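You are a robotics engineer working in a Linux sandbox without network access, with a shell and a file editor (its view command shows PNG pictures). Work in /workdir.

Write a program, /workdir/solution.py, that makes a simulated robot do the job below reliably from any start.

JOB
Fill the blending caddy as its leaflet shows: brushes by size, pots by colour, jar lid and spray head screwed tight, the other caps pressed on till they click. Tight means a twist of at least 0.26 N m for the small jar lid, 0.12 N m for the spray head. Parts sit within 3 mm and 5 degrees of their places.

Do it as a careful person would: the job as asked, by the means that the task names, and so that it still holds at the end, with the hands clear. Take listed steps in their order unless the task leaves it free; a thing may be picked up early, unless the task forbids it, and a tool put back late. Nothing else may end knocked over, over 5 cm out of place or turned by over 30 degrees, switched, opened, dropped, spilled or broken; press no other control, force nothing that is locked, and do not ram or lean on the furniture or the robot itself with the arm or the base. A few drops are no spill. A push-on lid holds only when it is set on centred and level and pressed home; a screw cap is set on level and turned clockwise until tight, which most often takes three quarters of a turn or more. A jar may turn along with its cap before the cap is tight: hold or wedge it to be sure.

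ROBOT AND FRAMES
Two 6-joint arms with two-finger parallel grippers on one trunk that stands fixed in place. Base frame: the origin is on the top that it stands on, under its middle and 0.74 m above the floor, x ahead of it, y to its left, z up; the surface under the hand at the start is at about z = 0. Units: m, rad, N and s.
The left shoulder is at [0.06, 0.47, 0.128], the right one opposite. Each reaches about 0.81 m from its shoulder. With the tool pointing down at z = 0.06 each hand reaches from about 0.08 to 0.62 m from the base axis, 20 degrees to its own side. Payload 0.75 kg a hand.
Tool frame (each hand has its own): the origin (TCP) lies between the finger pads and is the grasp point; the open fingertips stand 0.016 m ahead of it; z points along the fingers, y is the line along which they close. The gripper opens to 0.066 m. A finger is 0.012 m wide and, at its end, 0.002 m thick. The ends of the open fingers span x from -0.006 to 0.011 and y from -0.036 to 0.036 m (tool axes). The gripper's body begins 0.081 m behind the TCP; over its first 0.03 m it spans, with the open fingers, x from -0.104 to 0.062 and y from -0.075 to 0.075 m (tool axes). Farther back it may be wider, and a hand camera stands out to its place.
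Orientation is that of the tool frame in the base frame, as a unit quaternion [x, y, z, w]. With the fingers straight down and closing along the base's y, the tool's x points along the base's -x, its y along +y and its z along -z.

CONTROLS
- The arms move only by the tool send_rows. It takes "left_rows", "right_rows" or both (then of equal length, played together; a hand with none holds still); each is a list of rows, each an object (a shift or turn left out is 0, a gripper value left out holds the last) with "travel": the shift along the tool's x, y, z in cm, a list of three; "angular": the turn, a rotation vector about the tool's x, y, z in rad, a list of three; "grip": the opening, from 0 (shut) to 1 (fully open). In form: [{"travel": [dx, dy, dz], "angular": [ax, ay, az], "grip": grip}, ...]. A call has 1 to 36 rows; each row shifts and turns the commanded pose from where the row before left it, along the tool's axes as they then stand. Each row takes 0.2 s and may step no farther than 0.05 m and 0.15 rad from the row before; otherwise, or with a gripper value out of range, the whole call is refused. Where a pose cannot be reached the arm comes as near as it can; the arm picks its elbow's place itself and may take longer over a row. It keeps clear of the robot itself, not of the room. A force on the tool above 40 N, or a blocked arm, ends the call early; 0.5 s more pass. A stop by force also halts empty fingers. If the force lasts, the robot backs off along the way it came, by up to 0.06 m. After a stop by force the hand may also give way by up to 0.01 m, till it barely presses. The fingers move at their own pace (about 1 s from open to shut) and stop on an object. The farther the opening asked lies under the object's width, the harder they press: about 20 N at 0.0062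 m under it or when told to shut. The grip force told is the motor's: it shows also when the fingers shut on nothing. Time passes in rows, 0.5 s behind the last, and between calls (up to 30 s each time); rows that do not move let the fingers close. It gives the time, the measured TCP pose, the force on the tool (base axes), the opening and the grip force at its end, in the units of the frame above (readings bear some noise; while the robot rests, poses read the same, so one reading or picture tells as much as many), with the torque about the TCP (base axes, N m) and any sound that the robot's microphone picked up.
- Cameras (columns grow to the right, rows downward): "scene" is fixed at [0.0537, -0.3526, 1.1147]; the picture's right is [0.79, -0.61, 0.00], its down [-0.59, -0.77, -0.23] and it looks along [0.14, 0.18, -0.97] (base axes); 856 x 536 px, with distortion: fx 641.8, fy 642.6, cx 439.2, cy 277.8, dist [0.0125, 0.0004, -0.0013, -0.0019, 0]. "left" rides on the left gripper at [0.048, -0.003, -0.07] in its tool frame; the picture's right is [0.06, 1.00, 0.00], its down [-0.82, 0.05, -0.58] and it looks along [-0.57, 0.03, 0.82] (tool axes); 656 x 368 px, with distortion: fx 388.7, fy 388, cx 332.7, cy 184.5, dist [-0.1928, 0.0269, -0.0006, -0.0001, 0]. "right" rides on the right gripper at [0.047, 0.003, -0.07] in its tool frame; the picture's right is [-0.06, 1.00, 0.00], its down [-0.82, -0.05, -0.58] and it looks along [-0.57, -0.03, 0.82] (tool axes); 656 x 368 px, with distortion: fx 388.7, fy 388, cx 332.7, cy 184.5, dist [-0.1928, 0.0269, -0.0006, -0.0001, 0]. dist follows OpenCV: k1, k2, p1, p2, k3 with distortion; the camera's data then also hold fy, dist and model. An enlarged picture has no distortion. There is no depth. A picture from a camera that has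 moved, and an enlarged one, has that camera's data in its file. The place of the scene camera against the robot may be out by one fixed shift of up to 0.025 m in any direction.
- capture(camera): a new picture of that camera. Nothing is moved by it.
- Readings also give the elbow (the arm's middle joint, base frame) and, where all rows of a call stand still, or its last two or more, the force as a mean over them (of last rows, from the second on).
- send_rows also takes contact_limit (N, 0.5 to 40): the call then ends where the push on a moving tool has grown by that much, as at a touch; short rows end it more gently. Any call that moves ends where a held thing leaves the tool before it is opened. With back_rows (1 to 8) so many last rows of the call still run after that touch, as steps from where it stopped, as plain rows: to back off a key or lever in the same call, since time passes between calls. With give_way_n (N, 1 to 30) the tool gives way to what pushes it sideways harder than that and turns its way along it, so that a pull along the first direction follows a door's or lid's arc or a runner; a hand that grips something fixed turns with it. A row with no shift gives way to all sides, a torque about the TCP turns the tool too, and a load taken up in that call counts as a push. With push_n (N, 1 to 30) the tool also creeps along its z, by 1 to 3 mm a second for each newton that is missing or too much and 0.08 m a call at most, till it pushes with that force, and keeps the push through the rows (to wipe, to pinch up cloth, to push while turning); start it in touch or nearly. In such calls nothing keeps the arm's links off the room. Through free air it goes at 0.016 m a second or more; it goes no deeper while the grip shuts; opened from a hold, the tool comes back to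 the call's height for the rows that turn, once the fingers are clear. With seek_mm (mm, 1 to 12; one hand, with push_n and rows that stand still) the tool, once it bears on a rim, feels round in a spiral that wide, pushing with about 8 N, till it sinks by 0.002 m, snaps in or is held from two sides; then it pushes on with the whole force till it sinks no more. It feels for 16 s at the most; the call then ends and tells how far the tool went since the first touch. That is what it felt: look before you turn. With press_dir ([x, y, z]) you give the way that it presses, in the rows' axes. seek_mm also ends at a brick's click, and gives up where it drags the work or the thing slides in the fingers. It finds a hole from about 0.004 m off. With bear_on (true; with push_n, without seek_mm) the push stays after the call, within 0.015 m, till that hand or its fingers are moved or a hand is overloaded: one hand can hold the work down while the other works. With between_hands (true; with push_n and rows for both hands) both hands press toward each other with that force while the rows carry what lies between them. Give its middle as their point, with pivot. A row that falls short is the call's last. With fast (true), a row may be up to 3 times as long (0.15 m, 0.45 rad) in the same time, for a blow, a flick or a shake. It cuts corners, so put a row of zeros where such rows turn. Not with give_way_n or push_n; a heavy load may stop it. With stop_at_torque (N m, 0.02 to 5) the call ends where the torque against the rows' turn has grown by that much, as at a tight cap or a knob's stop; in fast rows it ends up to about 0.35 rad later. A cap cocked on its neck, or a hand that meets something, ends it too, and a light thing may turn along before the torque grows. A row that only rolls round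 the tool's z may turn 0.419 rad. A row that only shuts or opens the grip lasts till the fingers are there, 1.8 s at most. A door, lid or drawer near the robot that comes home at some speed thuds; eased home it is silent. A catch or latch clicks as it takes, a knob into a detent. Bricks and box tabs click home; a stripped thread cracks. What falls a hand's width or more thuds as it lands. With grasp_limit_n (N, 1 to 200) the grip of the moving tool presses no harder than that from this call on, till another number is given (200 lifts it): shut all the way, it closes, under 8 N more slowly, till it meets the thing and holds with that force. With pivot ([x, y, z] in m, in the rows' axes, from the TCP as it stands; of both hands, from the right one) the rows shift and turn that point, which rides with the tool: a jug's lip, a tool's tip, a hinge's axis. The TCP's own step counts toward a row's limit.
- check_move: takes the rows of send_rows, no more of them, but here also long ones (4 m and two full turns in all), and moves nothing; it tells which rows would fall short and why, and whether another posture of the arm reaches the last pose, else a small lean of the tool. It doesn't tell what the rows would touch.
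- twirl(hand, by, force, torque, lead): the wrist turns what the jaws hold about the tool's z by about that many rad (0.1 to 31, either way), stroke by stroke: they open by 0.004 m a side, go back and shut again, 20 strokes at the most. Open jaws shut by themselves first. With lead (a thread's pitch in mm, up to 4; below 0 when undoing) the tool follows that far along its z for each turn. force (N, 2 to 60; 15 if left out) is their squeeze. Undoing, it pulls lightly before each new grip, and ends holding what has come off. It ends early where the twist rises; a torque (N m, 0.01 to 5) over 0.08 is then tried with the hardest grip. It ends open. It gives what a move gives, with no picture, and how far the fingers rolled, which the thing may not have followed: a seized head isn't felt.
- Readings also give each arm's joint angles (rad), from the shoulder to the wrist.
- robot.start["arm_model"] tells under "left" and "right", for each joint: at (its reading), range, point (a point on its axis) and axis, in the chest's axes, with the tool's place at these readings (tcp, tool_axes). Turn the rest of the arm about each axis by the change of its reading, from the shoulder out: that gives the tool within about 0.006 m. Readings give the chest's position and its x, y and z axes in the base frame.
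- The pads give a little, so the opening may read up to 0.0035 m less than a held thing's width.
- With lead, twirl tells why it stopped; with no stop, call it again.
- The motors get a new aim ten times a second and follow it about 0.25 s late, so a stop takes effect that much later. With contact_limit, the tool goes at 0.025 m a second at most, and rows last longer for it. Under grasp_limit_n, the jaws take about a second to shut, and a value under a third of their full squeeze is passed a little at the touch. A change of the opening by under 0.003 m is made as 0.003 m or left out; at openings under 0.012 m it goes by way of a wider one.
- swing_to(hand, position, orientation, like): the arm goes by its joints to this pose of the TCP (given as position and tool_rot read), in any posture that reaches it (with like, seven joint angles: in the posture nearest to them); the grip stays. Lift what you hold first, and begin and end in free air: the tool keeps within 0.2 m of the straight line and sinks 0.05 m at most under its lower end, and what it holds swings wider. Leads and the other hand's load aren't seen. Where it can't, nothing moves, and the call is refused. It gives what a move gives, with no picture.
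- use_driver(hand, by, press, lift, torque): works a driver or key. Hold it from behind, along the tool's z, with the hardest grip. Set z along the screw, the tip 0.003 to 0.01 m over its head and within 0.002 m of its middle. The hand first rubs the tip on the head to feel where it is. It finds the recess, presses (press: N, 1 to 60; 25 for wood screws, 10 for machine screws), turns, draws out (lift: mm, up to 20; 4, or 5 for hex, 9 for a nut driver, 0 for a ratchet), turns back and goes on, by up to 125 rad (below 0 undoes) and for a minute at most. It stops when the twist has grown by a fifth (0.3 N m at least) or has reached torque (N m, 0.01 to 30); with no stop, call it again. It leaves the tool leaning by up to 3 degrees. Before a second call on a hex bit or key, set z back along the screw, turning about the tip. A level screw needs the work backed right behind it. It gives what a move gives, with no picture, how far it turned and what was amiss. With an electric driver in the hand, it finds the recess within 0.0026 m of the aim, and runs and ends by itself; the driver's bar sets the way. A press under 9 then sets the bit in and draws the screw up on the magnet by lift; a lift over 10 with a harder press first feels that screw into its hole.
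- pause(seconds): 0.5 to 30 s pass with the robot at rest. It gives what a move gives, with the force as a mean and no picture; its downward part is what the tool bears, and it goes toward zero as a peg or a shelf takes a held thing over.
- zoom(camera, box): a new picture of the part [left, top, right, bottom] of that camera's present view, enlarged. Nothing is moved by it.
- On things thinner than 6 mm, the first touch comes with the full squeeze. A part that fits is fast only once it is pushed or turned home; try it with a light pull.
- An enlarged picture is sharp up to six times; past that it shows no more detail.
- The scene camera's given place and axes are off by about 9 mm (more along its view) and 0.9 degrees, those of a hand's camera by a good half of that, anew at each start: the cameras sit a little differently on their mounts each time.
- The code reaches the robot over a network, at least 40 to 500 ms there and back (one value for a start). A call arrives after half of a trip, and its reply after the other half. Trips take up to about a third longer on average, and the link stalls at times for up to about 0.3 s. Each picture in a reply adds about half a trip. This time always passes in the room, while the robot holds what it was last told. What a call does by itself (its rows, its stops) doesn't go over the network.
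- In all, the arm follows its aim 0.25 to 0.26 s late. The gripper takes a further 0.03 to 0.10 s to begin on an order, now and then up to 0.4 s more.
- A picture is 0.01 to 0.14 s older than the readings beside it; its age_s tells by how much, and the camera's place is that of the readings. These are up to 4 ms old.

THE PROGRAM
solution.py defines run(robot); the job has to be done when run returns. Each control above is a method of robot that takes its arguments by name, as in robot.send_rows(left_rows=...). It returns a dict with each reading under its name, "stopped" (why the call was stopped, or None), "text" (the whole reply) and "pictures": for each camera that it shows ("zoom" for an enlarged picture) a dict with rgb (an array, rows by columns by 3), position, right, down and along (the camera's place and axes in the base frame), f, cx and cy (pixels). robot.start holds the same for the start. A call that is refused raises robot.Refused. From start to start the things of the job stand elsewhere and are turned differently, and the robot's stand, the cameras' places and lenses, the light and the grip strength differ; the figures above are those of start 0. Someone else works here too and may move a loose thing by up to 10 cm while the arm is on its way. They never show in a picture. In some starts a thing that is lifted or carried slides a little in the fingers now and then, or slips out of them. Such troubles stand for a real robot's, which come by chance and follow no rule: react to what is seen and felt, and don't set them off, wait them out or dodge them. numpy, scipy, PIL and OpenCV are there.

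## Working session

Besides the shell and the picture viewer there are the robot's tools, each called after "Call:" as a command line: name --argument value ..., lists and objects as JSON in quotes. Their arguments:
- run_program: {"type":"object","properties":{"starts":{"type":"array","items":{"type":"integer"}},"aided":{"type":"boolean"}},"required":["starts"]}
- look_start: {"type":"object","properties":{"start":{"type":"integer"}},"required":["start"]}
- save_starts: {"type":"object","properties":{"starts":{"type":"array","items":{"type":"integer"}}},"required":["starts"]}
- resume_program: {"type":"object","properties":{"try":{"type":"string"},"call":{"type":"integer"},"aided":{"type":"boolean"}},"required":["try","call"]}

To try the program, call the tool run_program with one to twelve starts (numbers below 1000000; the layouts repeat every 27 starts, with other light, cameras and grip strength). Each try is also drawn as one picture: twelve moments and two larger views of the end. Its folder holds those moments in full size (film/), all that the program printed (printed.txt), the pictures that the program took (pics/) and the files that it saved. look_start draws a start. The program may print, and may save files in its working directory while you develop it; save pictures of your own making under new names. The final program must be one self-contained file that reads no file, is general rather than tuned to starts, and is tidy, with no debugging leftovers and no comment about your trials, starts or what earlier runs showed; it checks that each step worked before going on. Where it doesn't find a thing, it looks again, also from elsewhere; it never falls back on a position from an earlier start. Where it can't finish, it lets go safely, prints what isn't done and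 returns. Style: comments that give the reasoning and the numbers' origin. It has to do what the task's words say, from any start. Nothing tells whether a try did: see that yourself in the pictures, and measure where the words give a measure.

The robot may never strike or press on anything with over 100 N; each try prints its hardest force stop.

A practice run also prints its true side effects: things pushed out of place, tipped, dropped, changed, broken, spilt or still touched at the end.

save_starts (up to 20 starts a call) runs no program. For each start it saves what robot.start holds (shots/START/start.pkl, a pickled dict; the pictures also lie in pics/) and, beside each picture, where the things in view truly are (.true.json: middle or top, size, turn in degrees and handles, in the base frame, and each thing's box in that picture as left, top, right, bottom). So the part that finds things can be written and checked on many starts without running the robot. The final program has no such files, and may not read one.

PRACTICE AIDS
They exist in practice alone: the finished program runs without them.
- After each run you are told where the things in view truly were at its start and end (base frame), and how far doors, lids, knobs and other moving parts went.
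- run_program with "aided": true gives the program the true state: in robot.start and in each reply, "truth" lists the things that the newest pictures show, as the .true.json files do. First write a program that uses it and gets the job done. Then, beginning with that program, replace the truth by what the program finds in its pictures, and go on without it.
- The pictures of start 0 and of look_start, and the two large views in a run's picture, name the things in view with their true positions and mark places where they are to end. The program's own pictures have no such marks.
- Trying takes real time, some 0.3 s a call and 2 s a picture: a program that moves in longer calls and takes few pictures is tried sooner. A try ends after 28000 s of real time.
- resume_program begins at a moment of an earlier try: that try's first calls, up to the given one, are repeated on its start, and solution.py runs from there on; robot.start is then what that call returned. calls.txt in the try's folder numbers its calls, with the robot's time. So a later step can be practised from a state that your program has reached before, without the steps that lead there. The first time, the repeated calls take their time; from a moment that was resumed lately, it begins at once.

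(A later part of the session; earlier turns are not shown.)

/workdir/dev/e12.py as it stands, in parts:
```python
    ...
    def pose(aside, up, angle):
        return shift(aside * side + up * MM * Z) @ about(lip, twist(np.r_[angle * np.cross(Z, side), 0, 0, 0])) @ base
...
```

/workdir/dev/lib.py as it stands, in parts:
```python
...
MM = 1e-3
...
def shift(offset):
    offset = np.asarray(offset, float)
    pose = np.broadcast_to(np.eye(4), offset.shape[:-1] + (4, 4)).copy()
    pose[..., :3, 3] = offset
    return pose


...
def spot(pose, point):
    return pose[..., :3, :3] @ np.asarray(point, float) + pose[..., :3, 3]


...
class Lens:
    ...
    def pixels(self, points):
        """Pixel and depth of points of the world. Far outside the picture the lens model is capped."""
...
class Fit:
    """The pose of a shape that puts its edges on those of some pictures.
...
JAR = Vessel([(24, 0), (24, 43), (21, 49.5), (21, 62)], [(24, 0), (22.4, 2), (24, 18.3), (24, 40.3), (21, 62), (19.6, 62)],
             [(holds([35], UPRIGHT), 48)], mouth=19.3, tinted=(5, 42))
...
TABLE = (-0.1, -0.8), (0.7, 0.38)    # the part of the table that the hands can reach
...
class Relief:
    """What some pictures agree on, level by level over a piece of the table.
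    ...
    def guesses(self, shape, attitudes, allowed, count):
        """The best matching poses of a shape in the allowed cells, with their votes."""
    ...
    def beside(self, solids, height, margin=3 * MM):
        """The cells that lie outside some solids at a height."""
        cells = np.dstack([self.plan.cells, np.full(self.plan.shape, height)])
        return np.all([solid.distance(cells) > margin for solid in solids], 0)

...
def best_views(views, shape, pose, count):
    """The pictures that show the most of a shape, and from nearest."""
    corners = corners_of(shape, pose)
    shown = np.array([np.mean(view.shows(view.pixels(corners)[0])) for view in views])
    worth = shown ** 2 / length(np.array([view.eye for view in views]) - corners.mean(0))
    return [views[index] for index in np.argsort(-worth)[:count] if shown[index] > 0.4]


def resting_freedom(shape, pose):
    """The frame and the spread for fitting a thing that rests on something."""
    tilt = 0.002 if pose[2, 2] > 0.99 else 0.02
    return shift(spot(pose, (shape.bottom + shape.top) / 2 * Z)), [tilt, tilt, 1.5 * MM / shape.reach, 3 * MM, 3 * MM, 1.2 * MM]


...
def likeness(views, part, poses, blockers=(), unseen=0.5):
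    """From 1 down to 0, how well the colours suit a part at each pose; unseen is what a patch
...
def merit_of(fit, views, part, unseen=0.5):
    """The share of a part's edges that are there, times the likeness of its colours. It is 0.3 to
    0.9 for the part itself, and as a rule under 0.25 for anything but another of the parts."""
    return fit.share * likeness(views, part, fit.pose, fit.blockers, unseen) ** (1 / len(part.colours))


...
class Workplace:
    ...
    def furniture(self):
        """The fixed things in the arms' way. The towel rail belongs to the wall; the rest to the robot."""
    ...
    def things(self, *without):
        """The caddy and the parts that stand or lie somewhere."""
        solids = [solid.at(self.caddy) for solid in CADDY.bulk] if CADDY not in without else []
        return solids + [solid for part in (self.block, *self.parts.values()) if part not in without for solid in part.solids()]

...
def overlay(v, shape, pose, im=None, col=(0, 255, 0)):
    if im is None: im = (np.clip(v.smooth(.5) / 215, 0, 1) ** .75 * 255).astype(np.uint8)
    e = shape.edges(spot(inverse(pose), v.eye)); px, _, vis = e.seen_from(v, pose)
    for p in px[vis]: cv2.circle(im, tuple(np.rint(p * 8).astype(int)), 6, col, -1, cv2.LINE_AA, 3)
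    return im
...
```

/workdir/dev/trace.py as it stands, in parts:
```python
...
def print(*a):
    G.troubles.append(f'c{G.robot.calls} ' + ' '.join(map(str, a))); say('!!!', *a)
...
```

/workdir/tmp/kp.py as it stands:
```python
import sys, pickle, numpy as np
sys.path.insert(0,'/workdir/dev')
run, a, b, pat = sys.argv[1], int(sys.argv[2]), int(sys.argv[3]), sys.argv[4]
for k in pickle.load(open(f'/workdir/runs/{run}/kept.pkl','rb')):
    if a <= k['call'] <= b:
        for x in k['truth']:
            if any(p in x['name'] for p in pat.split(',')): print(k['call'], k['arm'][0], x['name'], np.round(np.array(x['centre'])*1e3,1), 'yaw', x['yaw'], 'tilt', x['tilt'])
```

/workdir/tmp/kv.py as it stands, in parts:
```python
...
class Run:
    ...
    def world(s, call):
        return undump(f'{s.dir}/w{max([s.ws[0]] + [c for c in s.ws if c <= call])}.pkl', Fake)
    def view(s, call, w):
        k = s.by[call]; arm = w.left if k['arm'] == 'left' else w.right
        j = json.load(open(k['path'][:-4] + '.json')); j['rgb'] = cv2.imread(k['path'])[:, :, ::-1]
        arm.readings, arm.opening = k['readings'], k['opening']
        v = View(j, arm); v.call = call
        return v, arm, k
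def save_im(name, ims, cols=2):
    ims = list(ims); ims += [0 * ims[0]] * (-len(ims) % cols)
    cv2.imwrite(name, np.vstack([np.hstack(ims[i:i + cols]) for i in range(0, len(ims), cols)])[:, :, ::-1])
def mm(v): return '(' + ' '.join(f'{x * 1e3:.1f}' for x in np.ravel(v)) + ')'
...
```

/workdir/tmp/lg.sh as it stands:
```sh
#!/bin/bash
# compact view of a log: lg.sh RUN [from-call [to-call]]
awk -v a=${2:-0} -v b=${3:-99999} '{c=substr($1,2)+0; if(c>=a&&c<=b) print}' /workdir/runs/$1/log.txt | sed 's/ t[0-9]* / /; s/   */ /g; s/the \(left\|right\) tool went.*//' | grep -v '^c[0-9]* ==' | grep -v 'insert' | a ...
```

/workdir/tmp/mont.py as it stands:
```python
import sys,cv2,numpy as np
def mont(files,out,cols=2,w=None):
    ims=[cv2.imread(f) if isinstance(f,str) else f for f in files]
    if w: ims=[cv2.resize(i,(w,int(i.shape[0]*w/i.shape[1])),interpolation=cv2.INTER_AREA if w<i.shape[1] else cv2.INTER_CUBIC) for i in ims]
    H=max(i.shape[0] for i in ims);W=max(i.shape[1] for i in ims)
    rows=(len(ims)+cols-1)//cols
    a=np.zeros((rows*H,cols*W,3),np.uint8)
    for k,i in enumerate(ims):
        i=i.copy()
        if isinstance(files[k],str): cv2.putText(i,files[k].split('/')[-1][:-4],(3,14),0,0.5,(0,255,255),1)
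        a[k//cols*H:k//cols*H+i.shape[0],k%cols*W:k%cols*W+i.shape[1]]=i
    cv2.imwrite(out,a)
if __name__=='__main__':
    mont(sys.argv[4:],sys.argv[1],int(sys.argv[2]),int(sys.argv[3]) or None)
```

```bash
cd /workdir; tmp/lg.sh 053_start28 780 1100 | cut -c1-900; echo; tmp/lg.sh 053_start36 380 520 | cut -c1-900; echo; tmp/lg.sh 053_start47 0 200 | cut -c1-900;  echo; tmp/lg.sh 053_start30 0 200 | cut -c1-900
```

```text
 |d 15 -> 12.7 B |tap |d 14 -> 13.0 B |tap |d 14 -> -0.2 |seated closed jar 111/116 m0.64 off (0.4 -1.5 -0.3) (-0.6 -0.9 0.0) mid (-0.1 -1.1)
c807 take spray head right lean -80 head -90 w 27.4 gap 7.0 at (120.0 -240.0 17.8) |sight 139/194 m0.63 moved (4.1 1.7 -1.4) |held w 25.7 off (0.2 0.0 -0.4) ease 1.0 |ih 108/158 slip (-0.0 -0.2 -0.3) (-0.9 0.3 -0.4) w 25.7 |d 4 -> 11.9 B
c826 take spray head right lean 70 head 75 w 27.4 gap 7.0 at (360.0 -470.0 17.8) |sight 67/181 m0.25 moved (10.4 -3.4 4.8) 
c832 !!! Trouble: the fingers have run into something at the spray head. |fit caddy 943/1050 (-0.1 0.1 -0.1) (0.0) |search spray head |found {'spray head': '(0.2 -0.9 -0.7) up -0.15 z 0.018'}
c913 take spray head right lean -60 head -105 w 27.4 gap 7.0 at (370.9 -475.5 21.6) |sight 76/201 m0.29 moved (-1.0 -1.3 -0.5) 
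c918 !!! Trouble: the fingers have run into something at the spray head. |fit caddy 1024/1148 (-0.0 -0.1 -0.1) (0.0) |search spray head |found {'spray head': '(0.0 0.0 0.0) up -0.12 z 0.018 LOST'}
c999 !!! Trouble: the spray head is nowhere to be seen. |fit caddy 989/1100 (-0.1 0.1 -0.1) (0.0) |search spray head |found {'spray head': '(0.0 0.0 0.0) up -0.12 z 0.018 LOST'}
c1079 !!! Trouble: the spray head is nowhere to be seen. |fit caddy 852/982 (-0.0 -0.1 -0.2) (-0.0) |search spray head

 |d 77 -> 13.9 B |tap |d 15 -> 13.6 B |tap
c408 !!! Trouble: the right arm was stopped: stopped in row 1 (right hand): the held thing left the tool; the commanded pose is now the measured one. |fit caddy 1600/1672 (0.6 0.1 -0.1) (0.1) |search blue brush |found {'blue brush': '(0.0 0.0 0.0) up 1.00 z 0.132 LOST'}
c490 !!! Trouble: the blue brush is nowhere to be seen. |fit caddy 1533/1661 (0.1 -0.0 0.1) (-0.0) |search blue brush

 |calibrated 29 |stocked [] -0.728 [[0.53, -0.448], [0.531, 0.542]]
c94 take jar lid right lean -30 head -45 w 47.2 gap 7.0 at (641.3 -94.1 -1.5)
c97 !!! Trouble: the jar lid is not where it was. |fit caddy 1990/2105 (0.3 -0.1 -0.2) (0.0) |search jar lid |found {'jar lid': '(55.9 -7.1 -0.1) up 1.00 z 0.005'}
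c125 take spray head right lean 110 head 90 w 3.7 gap 7.0 at (415.2 -128.6 16.8) |sight 145/177 m0.68 moved (0.3 -1.1 -1.2) |held w 2.8 off (0.3 0.0 1.9) ease 1.0 |ih 19/30 slip (-0.1 -0.3 -0.2) (-0.8 0.4 -0.6) w 2.8 |d 4 -> -9.0 AIR
c152 take overcap right lean -90 head -75 w 21.5 gap 7.0 at (533.1 -121.0 9.6) |sight 104/107 m0.63 moved (0.5 0.0 1.3) |held w 18.6 off (-2.1 0.0 0.0) ease 0.9 |ih 67/74 slip (-0.0 0.6 -0.1) (1.1 0.8 0.3) w 18.6 |d 4 -> 1.5 
c174 take bridge right lean -15 head -90 w 34.0 gap 7.0 at (341.9 -402.7 -0.8) |sight 147/160 m0.62 moved (0.2 0.3 0.2) |held w 33.0 off (-0.7 -0.0 0.2) ease 0.8 |ih 89/93 slip (0.1 0.0 -0.3) (1.5 0.7 0.0) w 33.0 |caddy 123/126 (-0.1 0.5 0.3) |d 16 -> -0.7 

 |calibrated 29 |stocked ['jar'] -0.63 [[0.474, -0.35], [0.52, 0.57]] |search jar |found {}
c146 !!! Trouble: the jar is nowhere to be seen. |fit caddy 1910/2048 (0.1 0.2 0.1) (0.0) |search jar |(most recent call last): |"solution.py", line 2843, in _ |f(w, part) | ~^^^^^^^^^ |"solution.py", line 1826, in search |Trouble(f'the {part.name} is nowhere to be seen') |the white pot is nowhere to be seen | |handling of the above exception, another exception occurred: | |(most recent call last): |"solution.py", line 2889, in run |_run(G.robot) | ~~~~^^^^^^^^^ |"solution.py", line 2600, in run | job.prepare() | ~~~~~~~~~~~^^ |"solution.py", line 2731, in <lambda> |= getattr(cls, name); setattr(cls, name, lambda self, *a, **k: g(f, self, *a, **k)) | ~^^^^^^^^^^^^^^^^^^ |"solution.py", line 2863, in _ |RESUME is None or STAGE: f(w) | ~^^^ |"solution.py", line 2570, in prepare |part) for _ in range(3)) | ~~~^^^^^^^^^^^^^^^^^^^^^^^^^^^^^^^^^^^^^^^^^^^^^^^^^^ |"solution.py", line 2570, in <
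```

```bash
cd /workdir; grep -v '^ *$' runs/053_start30/log.txt | cut -c1-200 | head -12;  grep -v '^ *$' runs/053_start30/log.txt | tail -12 | cut -c1-200; python3 tmp/mont.py tmp/m.png 2 656 runs/053_start28/c0809_part.jpg runs/053_start28/c081[5-9]_held.jpg runs/053_start28/c0828_part.jpg runs/053_start28/c0915_part.jpg runs/053_start47/c0096_lost.jpg runs/053_start47/c0097_lost.jpg 2>&1 | tail -1; ls runs/053_start47/*lost*; ls runs/053_start30 runs/053_start30/film
```

```text
c92 t197 calibrated 29
c95 t236 stocked ['jar'] -0.63 [[0.474, -0.35], [0.52, 0.57]]
c95 t236 search jar
c146 t355  found {}
c146 t355 !!! Trouble: the jar is nowhere to be seen.
c158 t393   fit caddy 1910/2048 (0.1 0.2 0.1) (0.0)
c158 t393 search jar
c210 t505  found {}
c210 t505  take spray head right lean -80 head -105 w 27.4 gap 7.0 at (410.4 -107.9 18.2)
c212 t526   sight 152/201 merit 0.62 moved (-0.0 -1.1 -0.8) turned (0.4 -0.2 -0.7)
c217 t532   held w 25.8 off (0.4 0.0 -0.2) ease 1.0
c220 t540   in hand 100/165 slip (0.0 1.6 0.2) (-0.8 -0.3 0.8) w 25.8
    any(self.attempt(self.stage, part) for _ in range(3))
        ~~~~~~~~~~~~^^^^^^^^^^^^^^^^^^
  File "solution.py", line 2552, in attempt
    self.search(part)
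    ~~~~~~~~~~~^^^^^^
  File "solution.py", line 2731, in <lambda>
    f = getattr(cls, name); setattr(cls, name, lambda self, *a, **k: g(f, self, *a, **k))
                                                                     ~^^^^^^^^^^^^^^^^^^
  File "solution.py", line 2844, in _
    finally: say(' found', {p.name: mm(spot(p.pose, p.shape.top / 2 * Z) - spot(b, p.shape.top / 2 * Z)) + f' up {p.pose[2, 2]:.2f} z {spot(p.pose, p.shape.top / 2 * Z)[2]:.3f}' + ' LOST' * p.lost for
                                                                                                                                                                                    ~~~~~~~~^~~~~~~~
TypeError: can't multiply sequence by non-int of type 'numpy.bool'
AttributeError: 'NoneType' object has no attribute 'shape'
runs/053_start47/c0097_lost.jpg
runs/053_start30:
c0212_part.jpg
c0220_held.jpg
c0234_part.jpg
c0242_held.jpg
calls.txt
end.pkl
film
film.png
kept.pkl
log.txt
pics
printed.txt
raw.txt
solution.py
w95.pkl

runs/053_start30/film:
00_0s.png
01_25s.png
02_55s.png
03_89s.png
04_125s.png
05_166s.png
06_250s.png
07_318s.png
08_400s.png
09_528s.png
10_662s.png
11_742s.png
```

```bash
cd /workdir; grep -v '^ *$' runs/053_start30/log.txt | cut -c1-200 | sed -n '13,30p'; python3 tmp/mont.py tmp/m.png 2 656 runs/053_start28/c0809_part.jpg runs/053_start28/c081[5-9]_held.jpg runs/053_start28/c0828_part.jpg runs/053_start28/c0915_part.jpg runs/053_start47/c0097_lost.jpg runs/053_start30/c0234_part.jpg 2>&1 | tail -1; python3 tmp/kp.py 053_start30 0 146 'jar' | head -3;  python3 tmp/kp.py 053_start30 100 300 'white paint,paint pot' | grep -i white | awk 'NR%12==1' | head
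```

```text
c230 t549   descend touch 4 -> -0.3 side (-0.2 -0.1)
c232 t552  take overcap right lean -80 head -90 w 21.5 gap 7.0 at (401.7 -188.9 11.0)
c234 t559   sight 91/107 merit 0.74 moved (-0.1 -0.6 0.6) turned (-0.1 0.1 1.0)
c239 t565   held w 18.5 off (-0.2 0.0 -1.3) ease 1.0
c242 t572   in hand 58/66 slip (-0.0 -0.2 0.3) (-0.9 -0.2 0.1) w 18.5
c251 t580   descend touch 4 -> 0.8 side (-0.0 -0.6)
c253 t583 search white pot
Traceback (most recent call last):
  File "solution.py", line 2843, in _
    try: f(w, part)
         ~^^^^^^^^^
  File "solution.py", line 1826, in search
    raise Trouble(f'the {part.name} is nowhere to be seen')
<run_path>.Trouble: the white pot is nowhere to be seen
During handling of the above exception, another exception occurred:
Traceback (most recent call last):
  File "solution.py", line 2889, in run
    try: _run(G.robot)
AttributeError: 'NoneType' object has no attribute 'shape'
95 l small retarder jar [385. 235.  31.] yaw 24.0 tilt 0
97 l small retarder jar [385. 235.  31.] yaw 24.0 tilt 0
99 l small retarder jar [385. 235.  31.] yaw 24.0 tilt 0
101 l white paint pot [191.  68.  22.] yaw -170.0 tilt 0
127 r white paint pot [191.  68.  22.] yaw -170.0 tilt 0
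154 r white paint pot [191.  68.  22.] yaw -170.0 tilt 0
179 l white paint pot [191.  68.  22.] yaw -170.0 tilt 0
205 r white paint pot [191.  68.  22.] yaw -170.0 tilt 0
267 l white paint pot [191.  68.  22.] yaw -170.0 tilt 0
294 l white paint pot [191.  68.  22.] yaw -170.0 tilt 0
```

View /workdir/tmp/m.png

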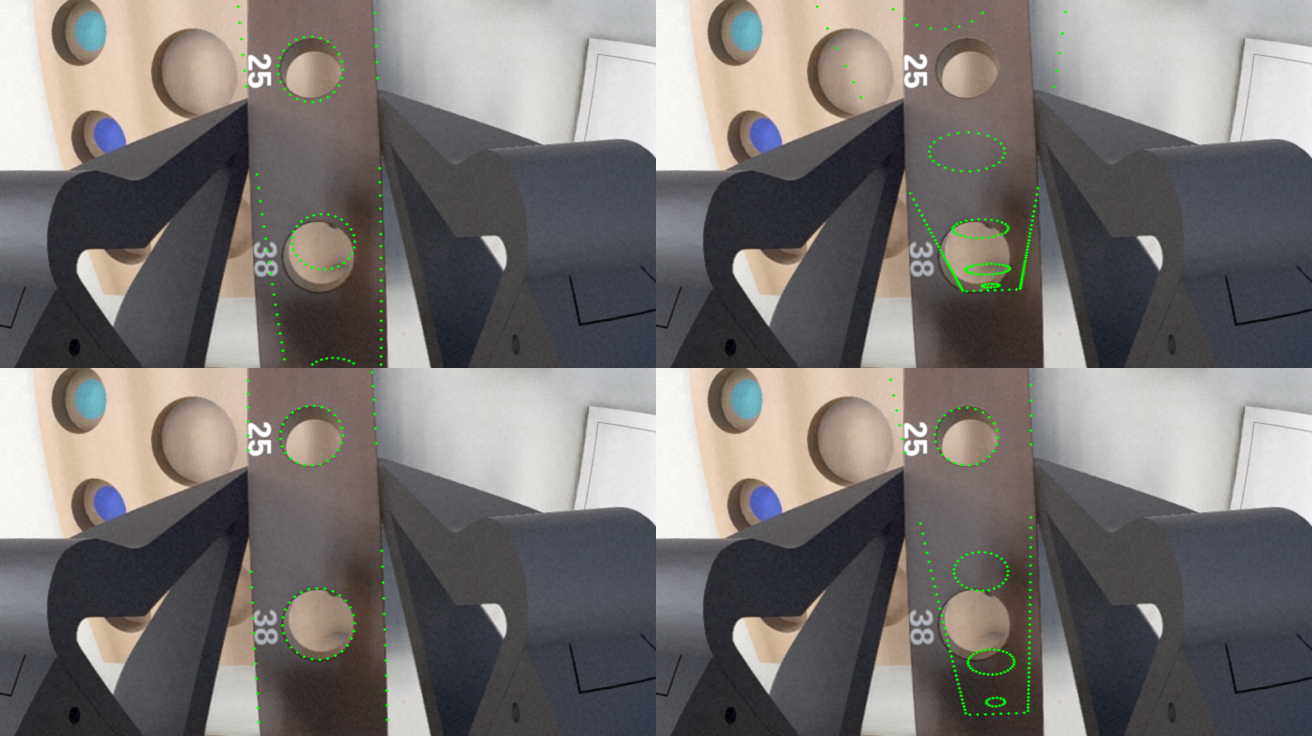

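```bash
cd /workdir; ls runs/053_start28/c0[89]*; python3 tmp/mont.py tmp/m.png 2 656 runs/053_start28/c08*_part.jpg runs/053_start28/c08*_held.jpg runs/053_start28/c09*_part.jpg runs/053_start47/c0097_lost.jpg runs/053_start28/film/11*
```

```text
runs/053_start28/c0807_seated.jpg
runs/053_start28/c0809_part.jpg
runs/053_start28/c0817_held.jpg
runs/053_start28/c0828_part.jpg
runs/053_start28/c0916_part.jpg
```

View /workdir/tmp/m.png

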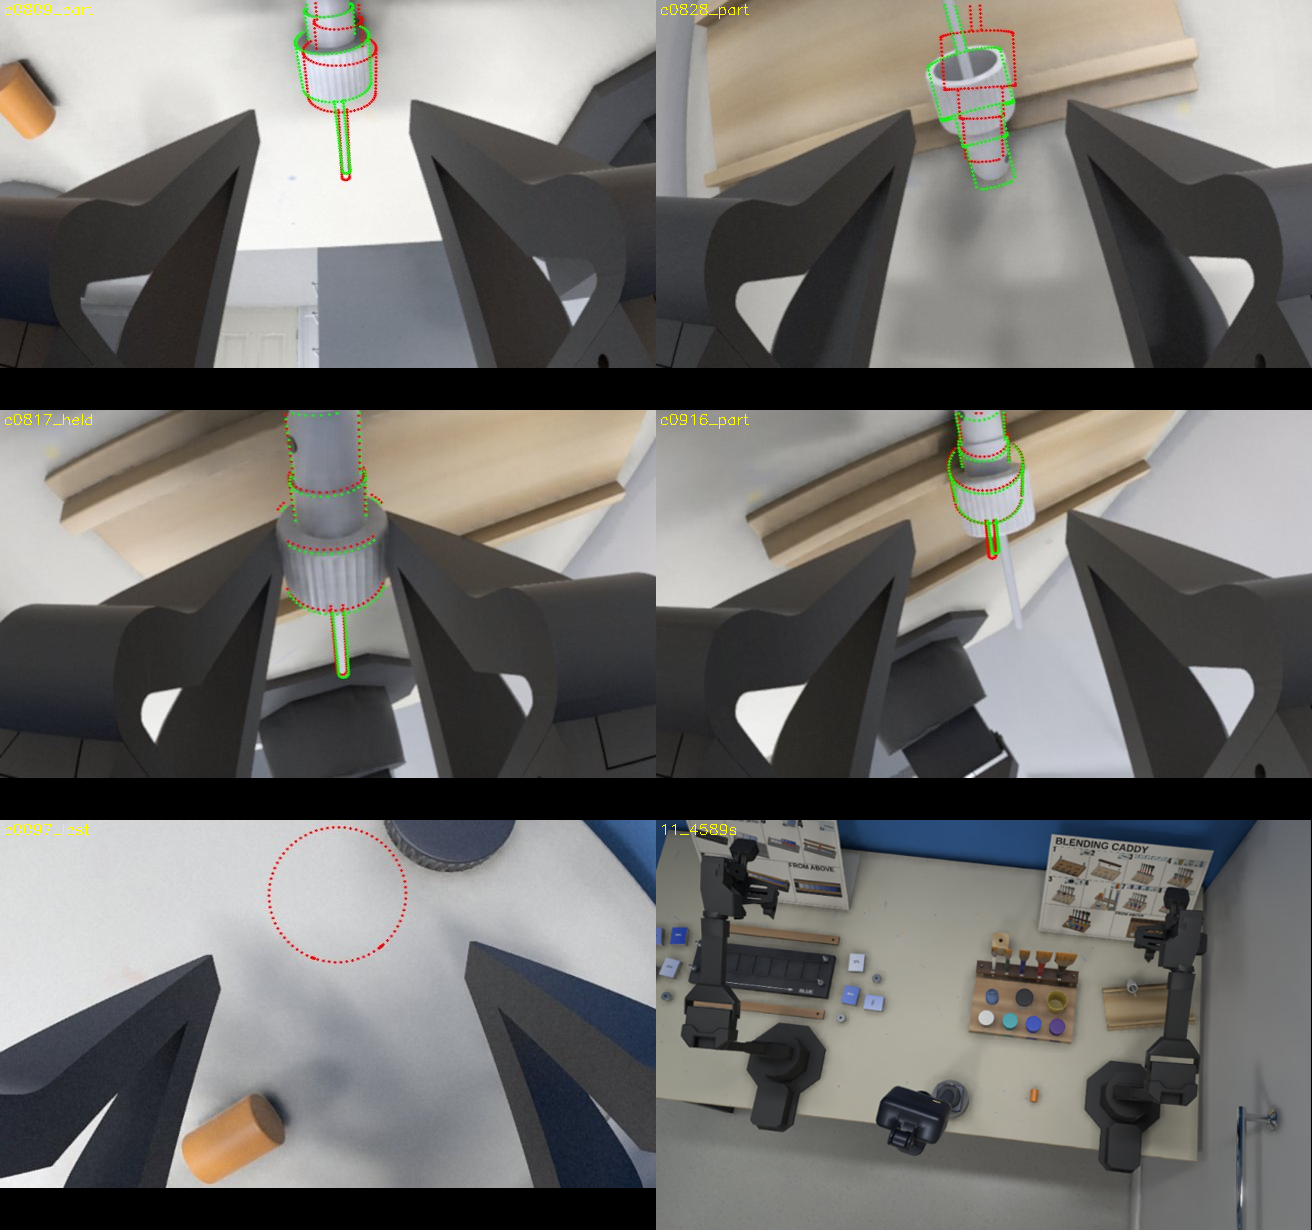

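```bash
cd /workdir; cat tmp/replay.py tmp/ortho.py; cat src/60_find.py | head -60; grep -n 'TABLE' src/*.py | head -3
```

```text
"""offline: calibrate and take stock from a run's pictures"""
import sys, glob, json, os
sys.path[:0]=['/workdir/dev']
from lib import *
__name__='__main__'
def survey_state(run, n=None):
    start=pickle.load(open('/workdir/shots/0/start.pkl','rb'))
    class R:
        class Refused(Exception): pass
    R.start=start
    w=Job(R); d=f'/workdir/runs/{run}'
    pics=sorted([p for p in glob.glob(d+'/pics/*.png') if 'scene' not in p and not os.path.basename(p).startswith('000')],key=lambda p:int(os.path.basename(p).split('_')[0]))
    views=[view_from(p,w.left if 'left' in p else w.right) for p in pics[:n]]
    w.views=views[:42]
    for arm in w.arms: arm.white=table_colour([v for v in views if v.arm is arm])
    g=sorted(((*search_caddy(v),v) for v in views[:24]),key=lambda g:-g[0])
    for _,w.caddy,view in g:
        if w.note(view,.036): break
    for v in views[24:42]:
        v.place(); w.note(v,.144 if sum(o.arm is v.arm for o in w.sightings)<3 else .048)
    for v in views[:24]:
        if v is not view: v.place(); w.note(v,.024)
    for v in views: v.place()
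    return w,views
if sys.argv[0].endswith('replay.py'):
    w,views=survey_state(sys.argv[1]); print(len(views),len(w.sightings),w.caddy[:3,3])
    print(find_leaflet(w.views,-.6,-.27), find_leaflet(w.views,.43,.6))
    w.robot=None
    for a in w.arms: a.robot=None
    w.random=None; w.sightings=[]; dump('/workdir/tmp/s23.pkl',w)
import sys; sys.path.insert(0,'/workdir/dev')
from lib import *
def load(n):
    d=undump(f'/workdir/data/{n}.pkl'); w=d['w']; w.random=np.random.default_rng(1); renew(w); return w,d['truth']
def stocked(n):
    w,T=load(n); res={}
    for f in ('r1.pkl','r2.pkl'): res.update(pickle.load(open('/workdir/tmp/'+f,'rb')))
    rows,d=res[n]; w.leaflets,w.wall,w.stocked=d['leaflets'],d['wall'],True; w.bare=d['bare']/255.
    for r in rows:
        if r['taken']: (w.block if r['name']=='block' else w.parts[r['name']]).pose=r['pose']
    return w
def ortho(w,low,high,step,h):
    plan=Plan(low,high,step); ims=[]; 
    for v in w.views:
        im,seen=plan.redraw(v,h); rays=v.eye-np.dstack([plan.cells,np.full(plan.shape,h)])
        ims.append((im,seen*(rays[...,2]/length(rays))**8/length(rays)**2))
    wt=np.array([i[1] for i in ims]); best=wt.argmax(0); im=np.take_along_axis(np.array([i[0] for i in ims]),best[None,...,None],0)[0]
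    return (np.clip(im/215,0,1)**.8*255).astype(np.uint8)[::-1,::-1]
if __name__=='__main__':
    import mont; out=[]
    for n in map(int,sys.argv[1:]):
        w,T=load(n); im=ortho(w,(.2,-.40),(.7,.1),.0014,.02)[:,:,::-1].copy(); cv2.putText(im,str(n),(3,20),0,.7,(0,0,255),2); out.append(im)
    mont.mont(out,'/workdir/tmp/a.jpg',5)
# ------------------------------------------------------------------------------------------------
# Finding things in the survey pictures
# ------------------------------------------------------------------------------------------------

TABLE = (-0.1, -0.8), (0.7, 0.38)    # the part of the table that the hands can reach


def table_colour(views):
    """The commonest of the brighter colours in some pictures: that of the bare table."""
    colours = np.vstack([view.rgb[::4, ::4][view.fingers[::4, ::4] == 0] for view in views]) + 1.0
    colours = colours[colours.sum(1) > np.median(colours.sum(1))]
    logs = np.log(colours)
    centre = np.median(logs, 0)
    for _ in range(6):
        off = logs - centre
        centre = logs[(abs(off.mean(1)) < 0.25) & (off.std(1) < 0.04)].mean(0)
    return np.exp(centre)


def edge_directions(image, seen, blur=0.8):
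    """The direction across edges as cosine and sine of twice its angle, scaled to 1 for any clear edge."""
    logs = cv2.GaussianBlur(np.log(image + 20), (0, 0), blur)
    gx, gy = (cv2.Sobel(logs, cv2.CV_32F, dx, 1 - dx) / 8 for dx in (0, 1))
    seen = cv2.erode(seen.astype(np.float32), np.ones((7, 7), np.uint8))
    xx, yy, xy = (gx * gx).mean(2), (gy * gy).mean(2), (gx * gy).mean(2)
    # A soft shadow changes as fast all round; an edge stands out from what is beside it.
    power = xx + yy + 1e-9
    scale = 2 * seen * np.maximum(1 - cv2.GaussianBlur(power, (0, 0), 2.5) / power, 0) / (power + 0.012 ** 2)
    return (xx - yy) * scale, 2 * xy * scale, seen


def ring_scores(directions, radius, width):
    """At each cell, the share of a circle round it that lies on an edge, and the share in sight."""
    offsets = np.arange(-int(radius + 2 * width + 1), int(radius + 2 * width + 1) + 1)
    x, y = np.meshgrid(offsets, offsets, indexing='ij')
    ring = np.exp(-0.5 * ((np.hypot(x, y) - radius) / width) ** 2)
    ring, angle = ring / ring.sum(), 2 * np.arctan2(y, x)
    cosine, sine, seen = (cv2.filter2D(layer, -1, ring * factor, borderType=cv2.BORDER_CONSTANT)
                          for layer, factor in zip(directions, (np.cos(angle), np.sin(angle), 1)))
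    return cosine + sine, seen


def search_caddy(view):
    """The pose on the table at which the caddy's twelve holes match a picture best, and the match."""
    plan = Plan(*TABLE, 2 * MM)
    directions = edge_directions(*plan.redraw(view, CADDY.TOP))
    holes = np.array(list(CADDY.HOLES.values()))
    rings = {radius: np.pad(ring_scores(directions, radius / plan.step, 1.2)[0], 80) for radius in set(holes[:, 2])}
    best = 0, np.eye(4)
    for yaw in np.arange(0, 360, 2) * DEG:
        cells = np.rint(moved(turn(2, yaw), holes) / plan.step).astype(int) + 80
        score = sum(rings[radius][i:i + plan.shape[0], j:j + plan.shape[1]]
                    for (i, j, _), radius in zip(cells, holes[:, 2]))
        cell = np.unravel_index(score.argmax(), plan.shape)
        if score[cell] > best[0]:
            best = score[cell], shift([*plan.cells[cell], 0]) @ turn(2, yaw)
    return best


def sight_caddy(view, pose, slack):
src/60_find.py:5:TABLE = (-0.1, -0.8), (0.7, 0.38)    # the part of the table that the hands can reach
src/60_find.py:45:    plan = Plan(*TABLE, 2 * MM)
src/70_cell.py:170:        places = grid(*(np.arange(low + 0.04, high, 0.04) for low, high in zip(*TABLE)), [0])
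```

View /workdir/runs/053_start30/film/00_0s.png

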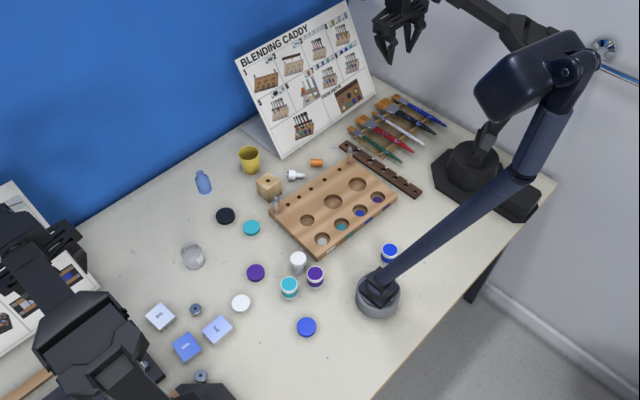

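```bash
cd /workdir/tmp; cat > a2.py <<'E'
from kv import *
r=Run('053_start30'); w=r.world(95)
def views(a,b): return [r.view(c,w)[0] for c in r.by if a<=c<=b]
V=views(96,146); print(len(V))
jar=w.parts['jar']; pot=w.parts['white pot']
print('pot',mm(pot.pose[:3,3]), 'caddy', mm(w.caddy[:3,3]))
rel=Relief(V,*TABLE)
al=rel.beside(w.furniture()+w.things(),5*MM)
for v,p in rel.guesses(JAR,JAR.attitudes,al,16): print(round(v,2),mm(p[:2,3]),end='; ')
print()
ims=[]
for part,p in ((jar,shift([.385,.235,0])),(pot,pot.pose)):
    near=best_views(V,part.shape,p,12); fr,sp=resting_freedom(part.shape,p)
    f=Fit(near[:4],part.shape,p,sp,(7,4,3,2),w.things(part),fr); print(len(near),f.count,len(f.hits),mm(f.pose[:3,3]),merit_of(f,near,part),likeness(near,part,f.pose,f.blockers))
    for v in near[:4]:
        im=overlay(v,part.shape,f.pose); c=v.pixels(spot(f.pose,.03*Z))[0].astype(int); im=np.pad(im,((80,80),(80,80),(0,0)))[c[1]:c[1]+160,c[0]:c[0]+160]; ims.append(cv2.resize(im,None,fx=2,fy=2))
        print(v.arm.name,mm(v.eye),v.arm.white)
save_im('m.png',ims,4)
E
OMP_NUM_THREADS=1 python3 a2.py
```

```text
24
pot (181.4 67.6 0.3) caddy (246.9 -122.7 0.0)
0.14 (282.5 360.0); 0.12 (242.5 -392.5); 0.12 (260.0 -437.5); 0.12 (200.0 222.5); 0.11 (272.5 -442.5); 0.11 (282.5 -390.0); 0.11 (187.5 295.0); 0.11 (242.5 -437.5); 0.1 (420.0 -420.0); 0.1 (395.0 -80.0); 0.1 (412.5 -382.5); 0.1 (302.5 360.0); 0.1 (197.5 352.5); 0.09 (257.5 -482.5); 0.09 (222.5 -437.5); 0.09 (425.0 132.5); 
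5 439.4587050699381 933 (375.8 235.1 -0.4) 0.33527744069780535 0.7118162606911367
left (247.5 322.5 335.6) [177.1653 236.0651 254.8935]
left (387.5 213.3 403.0) [177.1653 236.0651 254.8935]
left (173.0 165.6 413.2) [177.1653 236.0651 254.8935]
left (62.1 56.2 361.0) [177.1653 236.0651 254.8935]
7 529.5154395071628 782 (181.5 67.6 -0.2) 0.34015531346775857 0.2523543349130081
left (62.1 56.2 361.0) [177.1653 236.0651 254.8935]
left (205.2 52.8 410.8) [177.1653 236.0651 254.8935]
left (173.0 165.6 413.2) [177.1653 236.0651 254.8935]
left (294.9 127.6 417.9) [177.1653 236.0651 254.8935]
```

View /workdir/tmp/m.png

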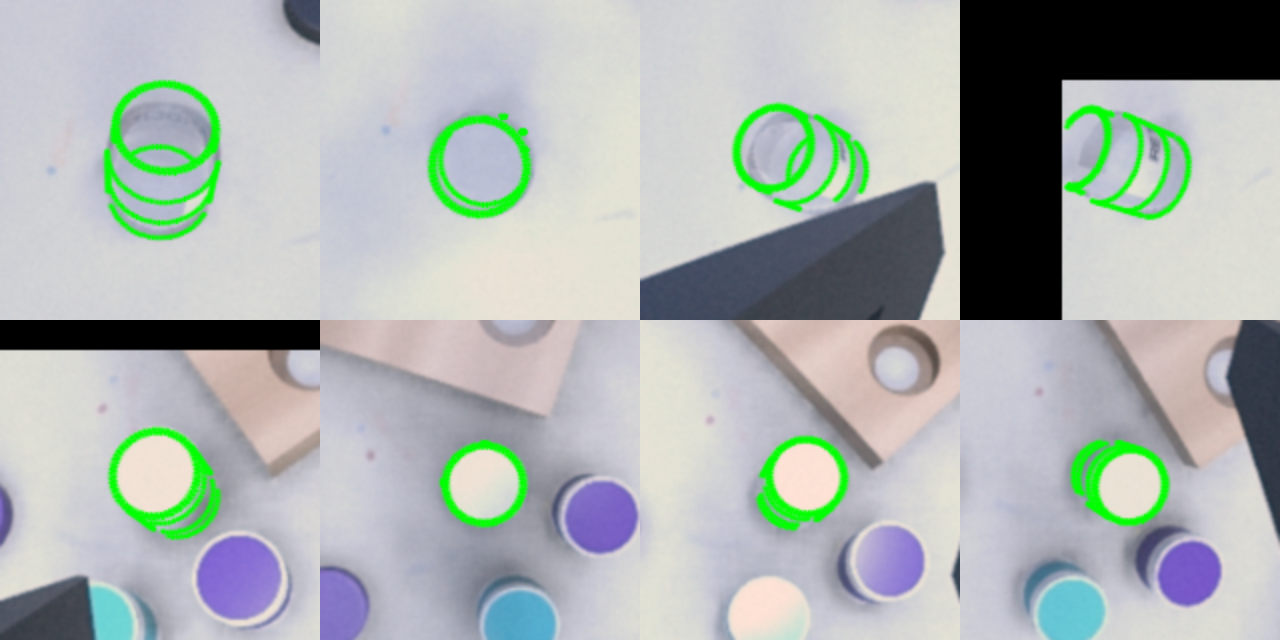

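```bash
cd /workdir/tmp; cat > a3.py <<'E'
import glob,cv2,numpy as np,re,os
seen={}
for d in sorted(glob.glob('/workdir/runs/0[2-5]*_start*')):
    n=int(d.split('start')[1])
    if len(glob.glob(d+'/pics/*_left.png'))>8: seen[n]=d
for n,d in sorted(seen.items()):
    out=[]
    for cam in('left','right'):
        ps=sorted(glob.glob(d+f'/pics/0[0-8]?_{cam}.png'))[1:14]
        a=np.vstack([cv2.imread(p)[:120:4,::4,::-1].reshape(-1,3) for p in ps]); a=a[a.sum(1)>np.median(a.sum(1))]
        out.append('%s %3d %3d %3d clip %.2f'%(cam[0],*np.median(a,0),np.mean(a.max(1)>250)))
    print(n,*out,end='\n' if n%2 else ' || ')
E
python3 a3.py; ls ../shots | tr '\n' ' '; python3 mont.py m.png 2 656 $(ls ../runs/053_start30/pics/1[01]*_left.png | head -3) $(ls ../runs/053_start30/pics/1[23]*_right.png | head -1)
```

```text
0 l 193 186 169 clip 0.00 r  76  72  69 clip 0.00 || 1 l 208 202 185 clip 0.03 r 219 208 189 clip 0.01
2 l 243 246 232 clip 0.43 r 237 216 197 clip 0.26 || 3 l 136 129 119 clip 0.00 r 209 200 196 clip 0.04
4 l 191 171 147 clip 0.00 r 223 184 154 clip 0.11 || 5 l 198 191 167 clip 0.00 r 194 190 174 clip 0.00
6 l 165 177 172 clip 0.00 r 178 179 170 clip 0.00 || 7 l 197 187 171 clip 0.00 r 241 223 207 clip 0.34
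8 l 183 176 160 clip 0.00 r 193 179 157 clip 0.00 || 9 l 204 198 180 clip 0.01 r 221 206 182 clip 0.03
10 l 179 175 167 clip 0.00 r 208 211 211 clip 0.10 || 11 l 200 189 171 clip 0.02 r 202 193 177 clip 0.05
12 l 223 229 225 clip 0.18 r 234 227 222 clip 0.29 || 13 l 166 171 163 clip 0.00 r 191 184 170 clip 0.00
14 l 214 210 194 clip 0.03 r 207 194 179 clip 0.02 || 15 l 172 169 156 clip 0.00 r 193 184 170 clip 0.00
16 l 219 216 193 clip 0.07 r 242 233 209 clip 0.35 || 17 l 174 181 175 clip 0.01 r 178 177 175 clip 0.00
18 l 168 170 158 clip 0.00 r 185 169 148 clip 0.00 || 19 l 183 174 159 clip 0.00 r 198 196 186 clip 0.00
20 l 202 192 175 clip 0.00 r 243 227 206 clip 0.39 || 21 l 215 201 184 clip 0.04 r 248 238 219 clip 0.43
22 l 187 171 150 clip 0.00 r 235 210 187 clip 0.32 || 23 l 210 201 176 clip 0.02 r 215 204 178 clip 0.05
24 l 194 185 176 clip 0.01 r 211 197 181 clip 0.01 || 25 l 180 166 141 clip 0.00 r 218 206 180 clip 0.09
26 l 209 199 182 clip 0.07 r 230 217 198 clip 0.18 || 27 l 254 254 253 clip 0.73 r 224 222 212 clip 0.11
28 l 175 179 171 clip 0.01 r 191 174 159 clip 0.02 || 30 l 178 237 255 clip 0.94 r 196 193 192 clip 0.00 || 32 l 174 178 170 clip 0.00 r 218 206 193 clip 0.03 || 33 l 189 167 139 clip 0.00 r 179 162 141 clip 0.00
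36 l 211 206 185 clip 0.01 r 234 228 206 clip 0.19 || 39 l 176 162 142 clip 0.00 r 211 193 172 clip 0.03
40 l 194 178 154 clip 0.00 r 197 177 152 clip 0.00 || 43 l 172 165 150 clip 0.00 r 192 178 161 clip 0.00
47 l 225 227 220 clip 0.06 r 214 206 193 clip 0.00
50 l 194 195 180 clip 0.00 r 237 230 209 clip 0.35 || 53 l 255 252 223 clip 1.00 r 237 219 193 clip 0.21
54 l 206 188 168 clip 0.01 r 253 231 208 clip 0.57 || 0 1 10 11 12 13 14 15 16 17 18 19 2 20 21 22 23 24 25 26 27 28 29 3 30 31 32 33 34 35 36 37 38 39 4 5 6 7 8 9 ls: cannot access '../runs/053_start30/pics/1[23]*_right.png': No such file or directory
```

View /workdir/tmp/m.png

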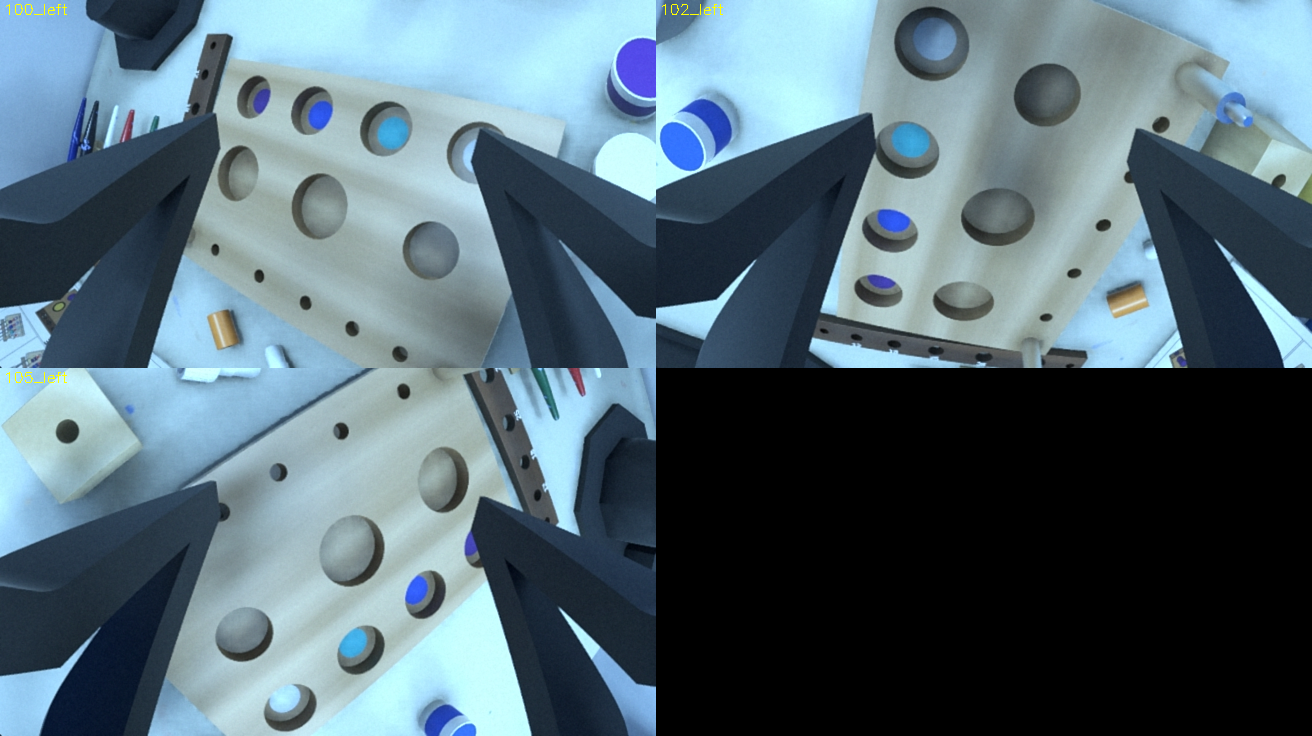

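Call:
save_starts --starts '[100,101,102,103,104,105,106,107,108,109,110,111,112,113,114,115,116,117,118,119]'

```text
shots/100: start.pkl, pics/000_scene.true.json, pics/000_right.true.json, pics/000_left.true.json
shots/101: start.pkl, pics/000_scene.true.json, pics/000_right.true.json, pics/000_left.true.json
shots/102: start.pkl, pics/000_scene.true.json, pics/000_right.true.json, pics/000_left.true.json
shots/103: start.pkl, pics/000_scene.true.json, pics/000_right.true.json, pics/000_left.true.json
shots/104: start.pkl, pics/000_scene.true.json, pics/000_right.true.json, pics/000_left.true.json
shots/105: start.pkl, pics/000_scene.true.json, pics/000_right.true.json, pics/000_left.true.json
shots/106: start.pkl, pics/000_scene.true.json, pics/000_right.true.json, pics/000_left.true.json
shots/107: start.pkl, pics/000_scene.true.json, pics/000_right.true.json, pics/000_left.true.json
shots/108: start.pkl, pics/000_scene.true.json, pics/000_right.true.json, pics/000_left.true.json
shots/109: start.pkl, pics/000_scene.true.json, pics/000_right.true.json, pics/000_left.true.json
shots/110: start.pkl, pics/000_scene.true.json, pics/000_right.true.json, pics/000_left.true.json
shots/111: start.pkl, pics/000_scene.true.json, pics/000_right.true.json, pics/000_left.true.json
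shots/112: start.pkl, pics/000_scene.true.json, pics/000_right.true.json, pics/000_left.true.json
shots/113: start.pkl, pics/000_scene.true.json, pics/000_right.true.json, pics/000_left.true.json
shots/114: start.pkl, pics/000_scene.true.json, pics/000_right.true.json, pics/000_left.true.json
shots/115: start.pkl, pics/000_scene.true.json, pics/000_right.true.json, pics/000_left.true.json
shots/116: start.pkl, pics/000_scene.true.json, pics/000_right.true.json, pics/000_left.true.json
shots/117: start.pkl, pics/000_scene.true.json, pics/000_right.true.json, pics/000_left.true.json
shots/118: start.pkl, pics/000_scene.true.json, pics/000_right.true.json, pics/000_left.true.json
shots/119: start.pkl, pics/000_scene.true.json, pics/000_right.true.json, pics/000_left.true.json
```

Call:
save_starts --starts '[120,121,122,123,124,125,126,127,128,129,130,131,132,133,134,135,136,137,138,139]'

```text
shots/120: start.pkl, pics/000_scene.true.json, pics/000_right.true.json, pics/000_left.true.json
shots/121: start.pkl, pics/000_scene.true.json, pics/000_right.true.json, pics/000_left.true.json
shots/122: start.pkl, pics/000_scene.true.json, pics/000_right.true.json, pics/000_left.true.json
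shots/123: start.pkl, pics/000_scene.true.json, pics/000_right.true.json, pics/000_left.true.json
shots/124: start.pkl, pics/000_scene.true.json, pics/000_right.true.json, pics/000_left.true.json
shots/125: start.pkl, pics/000_scene.true.json, pics/000_right.true.json, pics/000_left.true.json
shots/126: start.pkl, pics/000_scene.true.json, pics/000_right.true.json, pics/000_left.true.json
shots/127: start.pkl, pics/000_scene.true.json, pics/000_right.true.json, pics/000_left.true.json
shots/128: start.pkl, pics/000_scene.true.json, pics/000_right.true.json, pics/000_left.true.json
shots/129: start.pkl, pics/000_scene.true.json, pics/000_right.true.json, pics/000_left.true.json
shots/130: start.pkl, pics/000_scene.true.json, pics/000_right.true.json, pics/000_left.true.json
shots/131: start.pkl, pics/000_scene.true.json, pics/000_right.true.json, pics/000_left.true.json
shots/132: start.pkl, pics/000_scene.true.json, pics/000_right.true.json, pics/000_left.true.json
shots/133: start.pkl, pics/000_scene.true.json, pics/000_right.true.json, pics/000_left.true.json
shots/134: start.pkl, pics/000_scene.true.json, pics/000_right.true.json, pics/000_left.true.json
shots/135: start.pkl, pics/000_scene.true.json, pics/000_right.true.json, pics/000_left.true.json
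shots/136: start.pkl, pics/000_scene.true.json, pics/000_right.true.json, pics/000_left.true.json
shots/137: start.pkl, pics/000_scene.true.json, pics/000_right.true.json, pics/000_left.true.json
shots/138: start.pkl, pics/000_scene.true.json, pics/000_right.true.json, pics/000_left.true.json
shots/139: start.pkl, pics/000_scene.true.json, pics/000_right.true.json, pics/000_left.true.json
```

Call:
save_starts --starts '[140,141,142,143,144,145,146,147,148,149,150,151,152,153,154,155,156,157,158,159]'

```text
shots/140: start.pkl, pics/000_scene.true.json, pics/000_right.true.json, pics/000_left.true.json
shots/141: start.pkl, pics/000_scene.true.json, pics/000_right.true.json, pics/000_left.true.json
shots/142: start.pkl, pics/000_scene.true.json, pics/000_right.true.json, pics/000_left.true.json
shots/143: start.pkl, pics/000_scene.true.json, pics/000_right.true.json, pics/000_left.true.json
shots/144: start.pkl, pics/000_scene.true.json, pics/000_right.true.json, pics/000_left.true.json
shots/145: start.pkl, pics/000_scene.true.json, pics/000_right.true.json, pics/000_left.true.json
shots/146: start.pkl, pics/000_scene.true.json, pics/000_right.true.json, pics/000_left.true.json
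shots/147: start.pkl, pics/000_scene.true.json, pics/000_right.true.json, pics/000_left.true.json
shots/148: start.pkl, pics/000_scene.true.json, pics/000_right.true.json, pics/000_left.true.json
shots/149: start.pkl, pics/000_scene.true.json, pics/000_right.true.json, pics/000_left.true.json
shots/150: start.pkl, pics/000_scene.true.json, pics/000_right.true.json, pics/000_left.true.json
shots/151: start.pkl, pics/000_scene.true.json, pics/000_right.true.json, pics/000_left.true.json
shots/152: start.pkl, pics/000_scene.true.json, pics/000_right.true.json, pics/000_left.true.json
shots/153: start.pkl, pics/000_scene.true.json, pics/000_right.true.json, pics/000_left.true.json
shots/154: start.pkl, pics/000_scene.true.json, pics/000_right.true.json, pics/000_left.true.json
shots/155: start.pkl, pics/000_scene.true.json, pics/000_right.true.json, pics/000_left.true.json
shots/156: start.pkl, pics/000_scene.true.json, pics/000_right.true.json, pics/000_left.true.json
shots/157: start.pkl, pics/000_scene.true.json, pics/000_right.true.json, pics/000_left.true.json
shots/158: start.pkl, pics/000_scene.true.json, pics/000_right.true.json, pics/000_left.true.json
shots/159: start.pkl, pics/000_scene.true.json, pics/000_right.true.json, pics/000_left.true.json
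```

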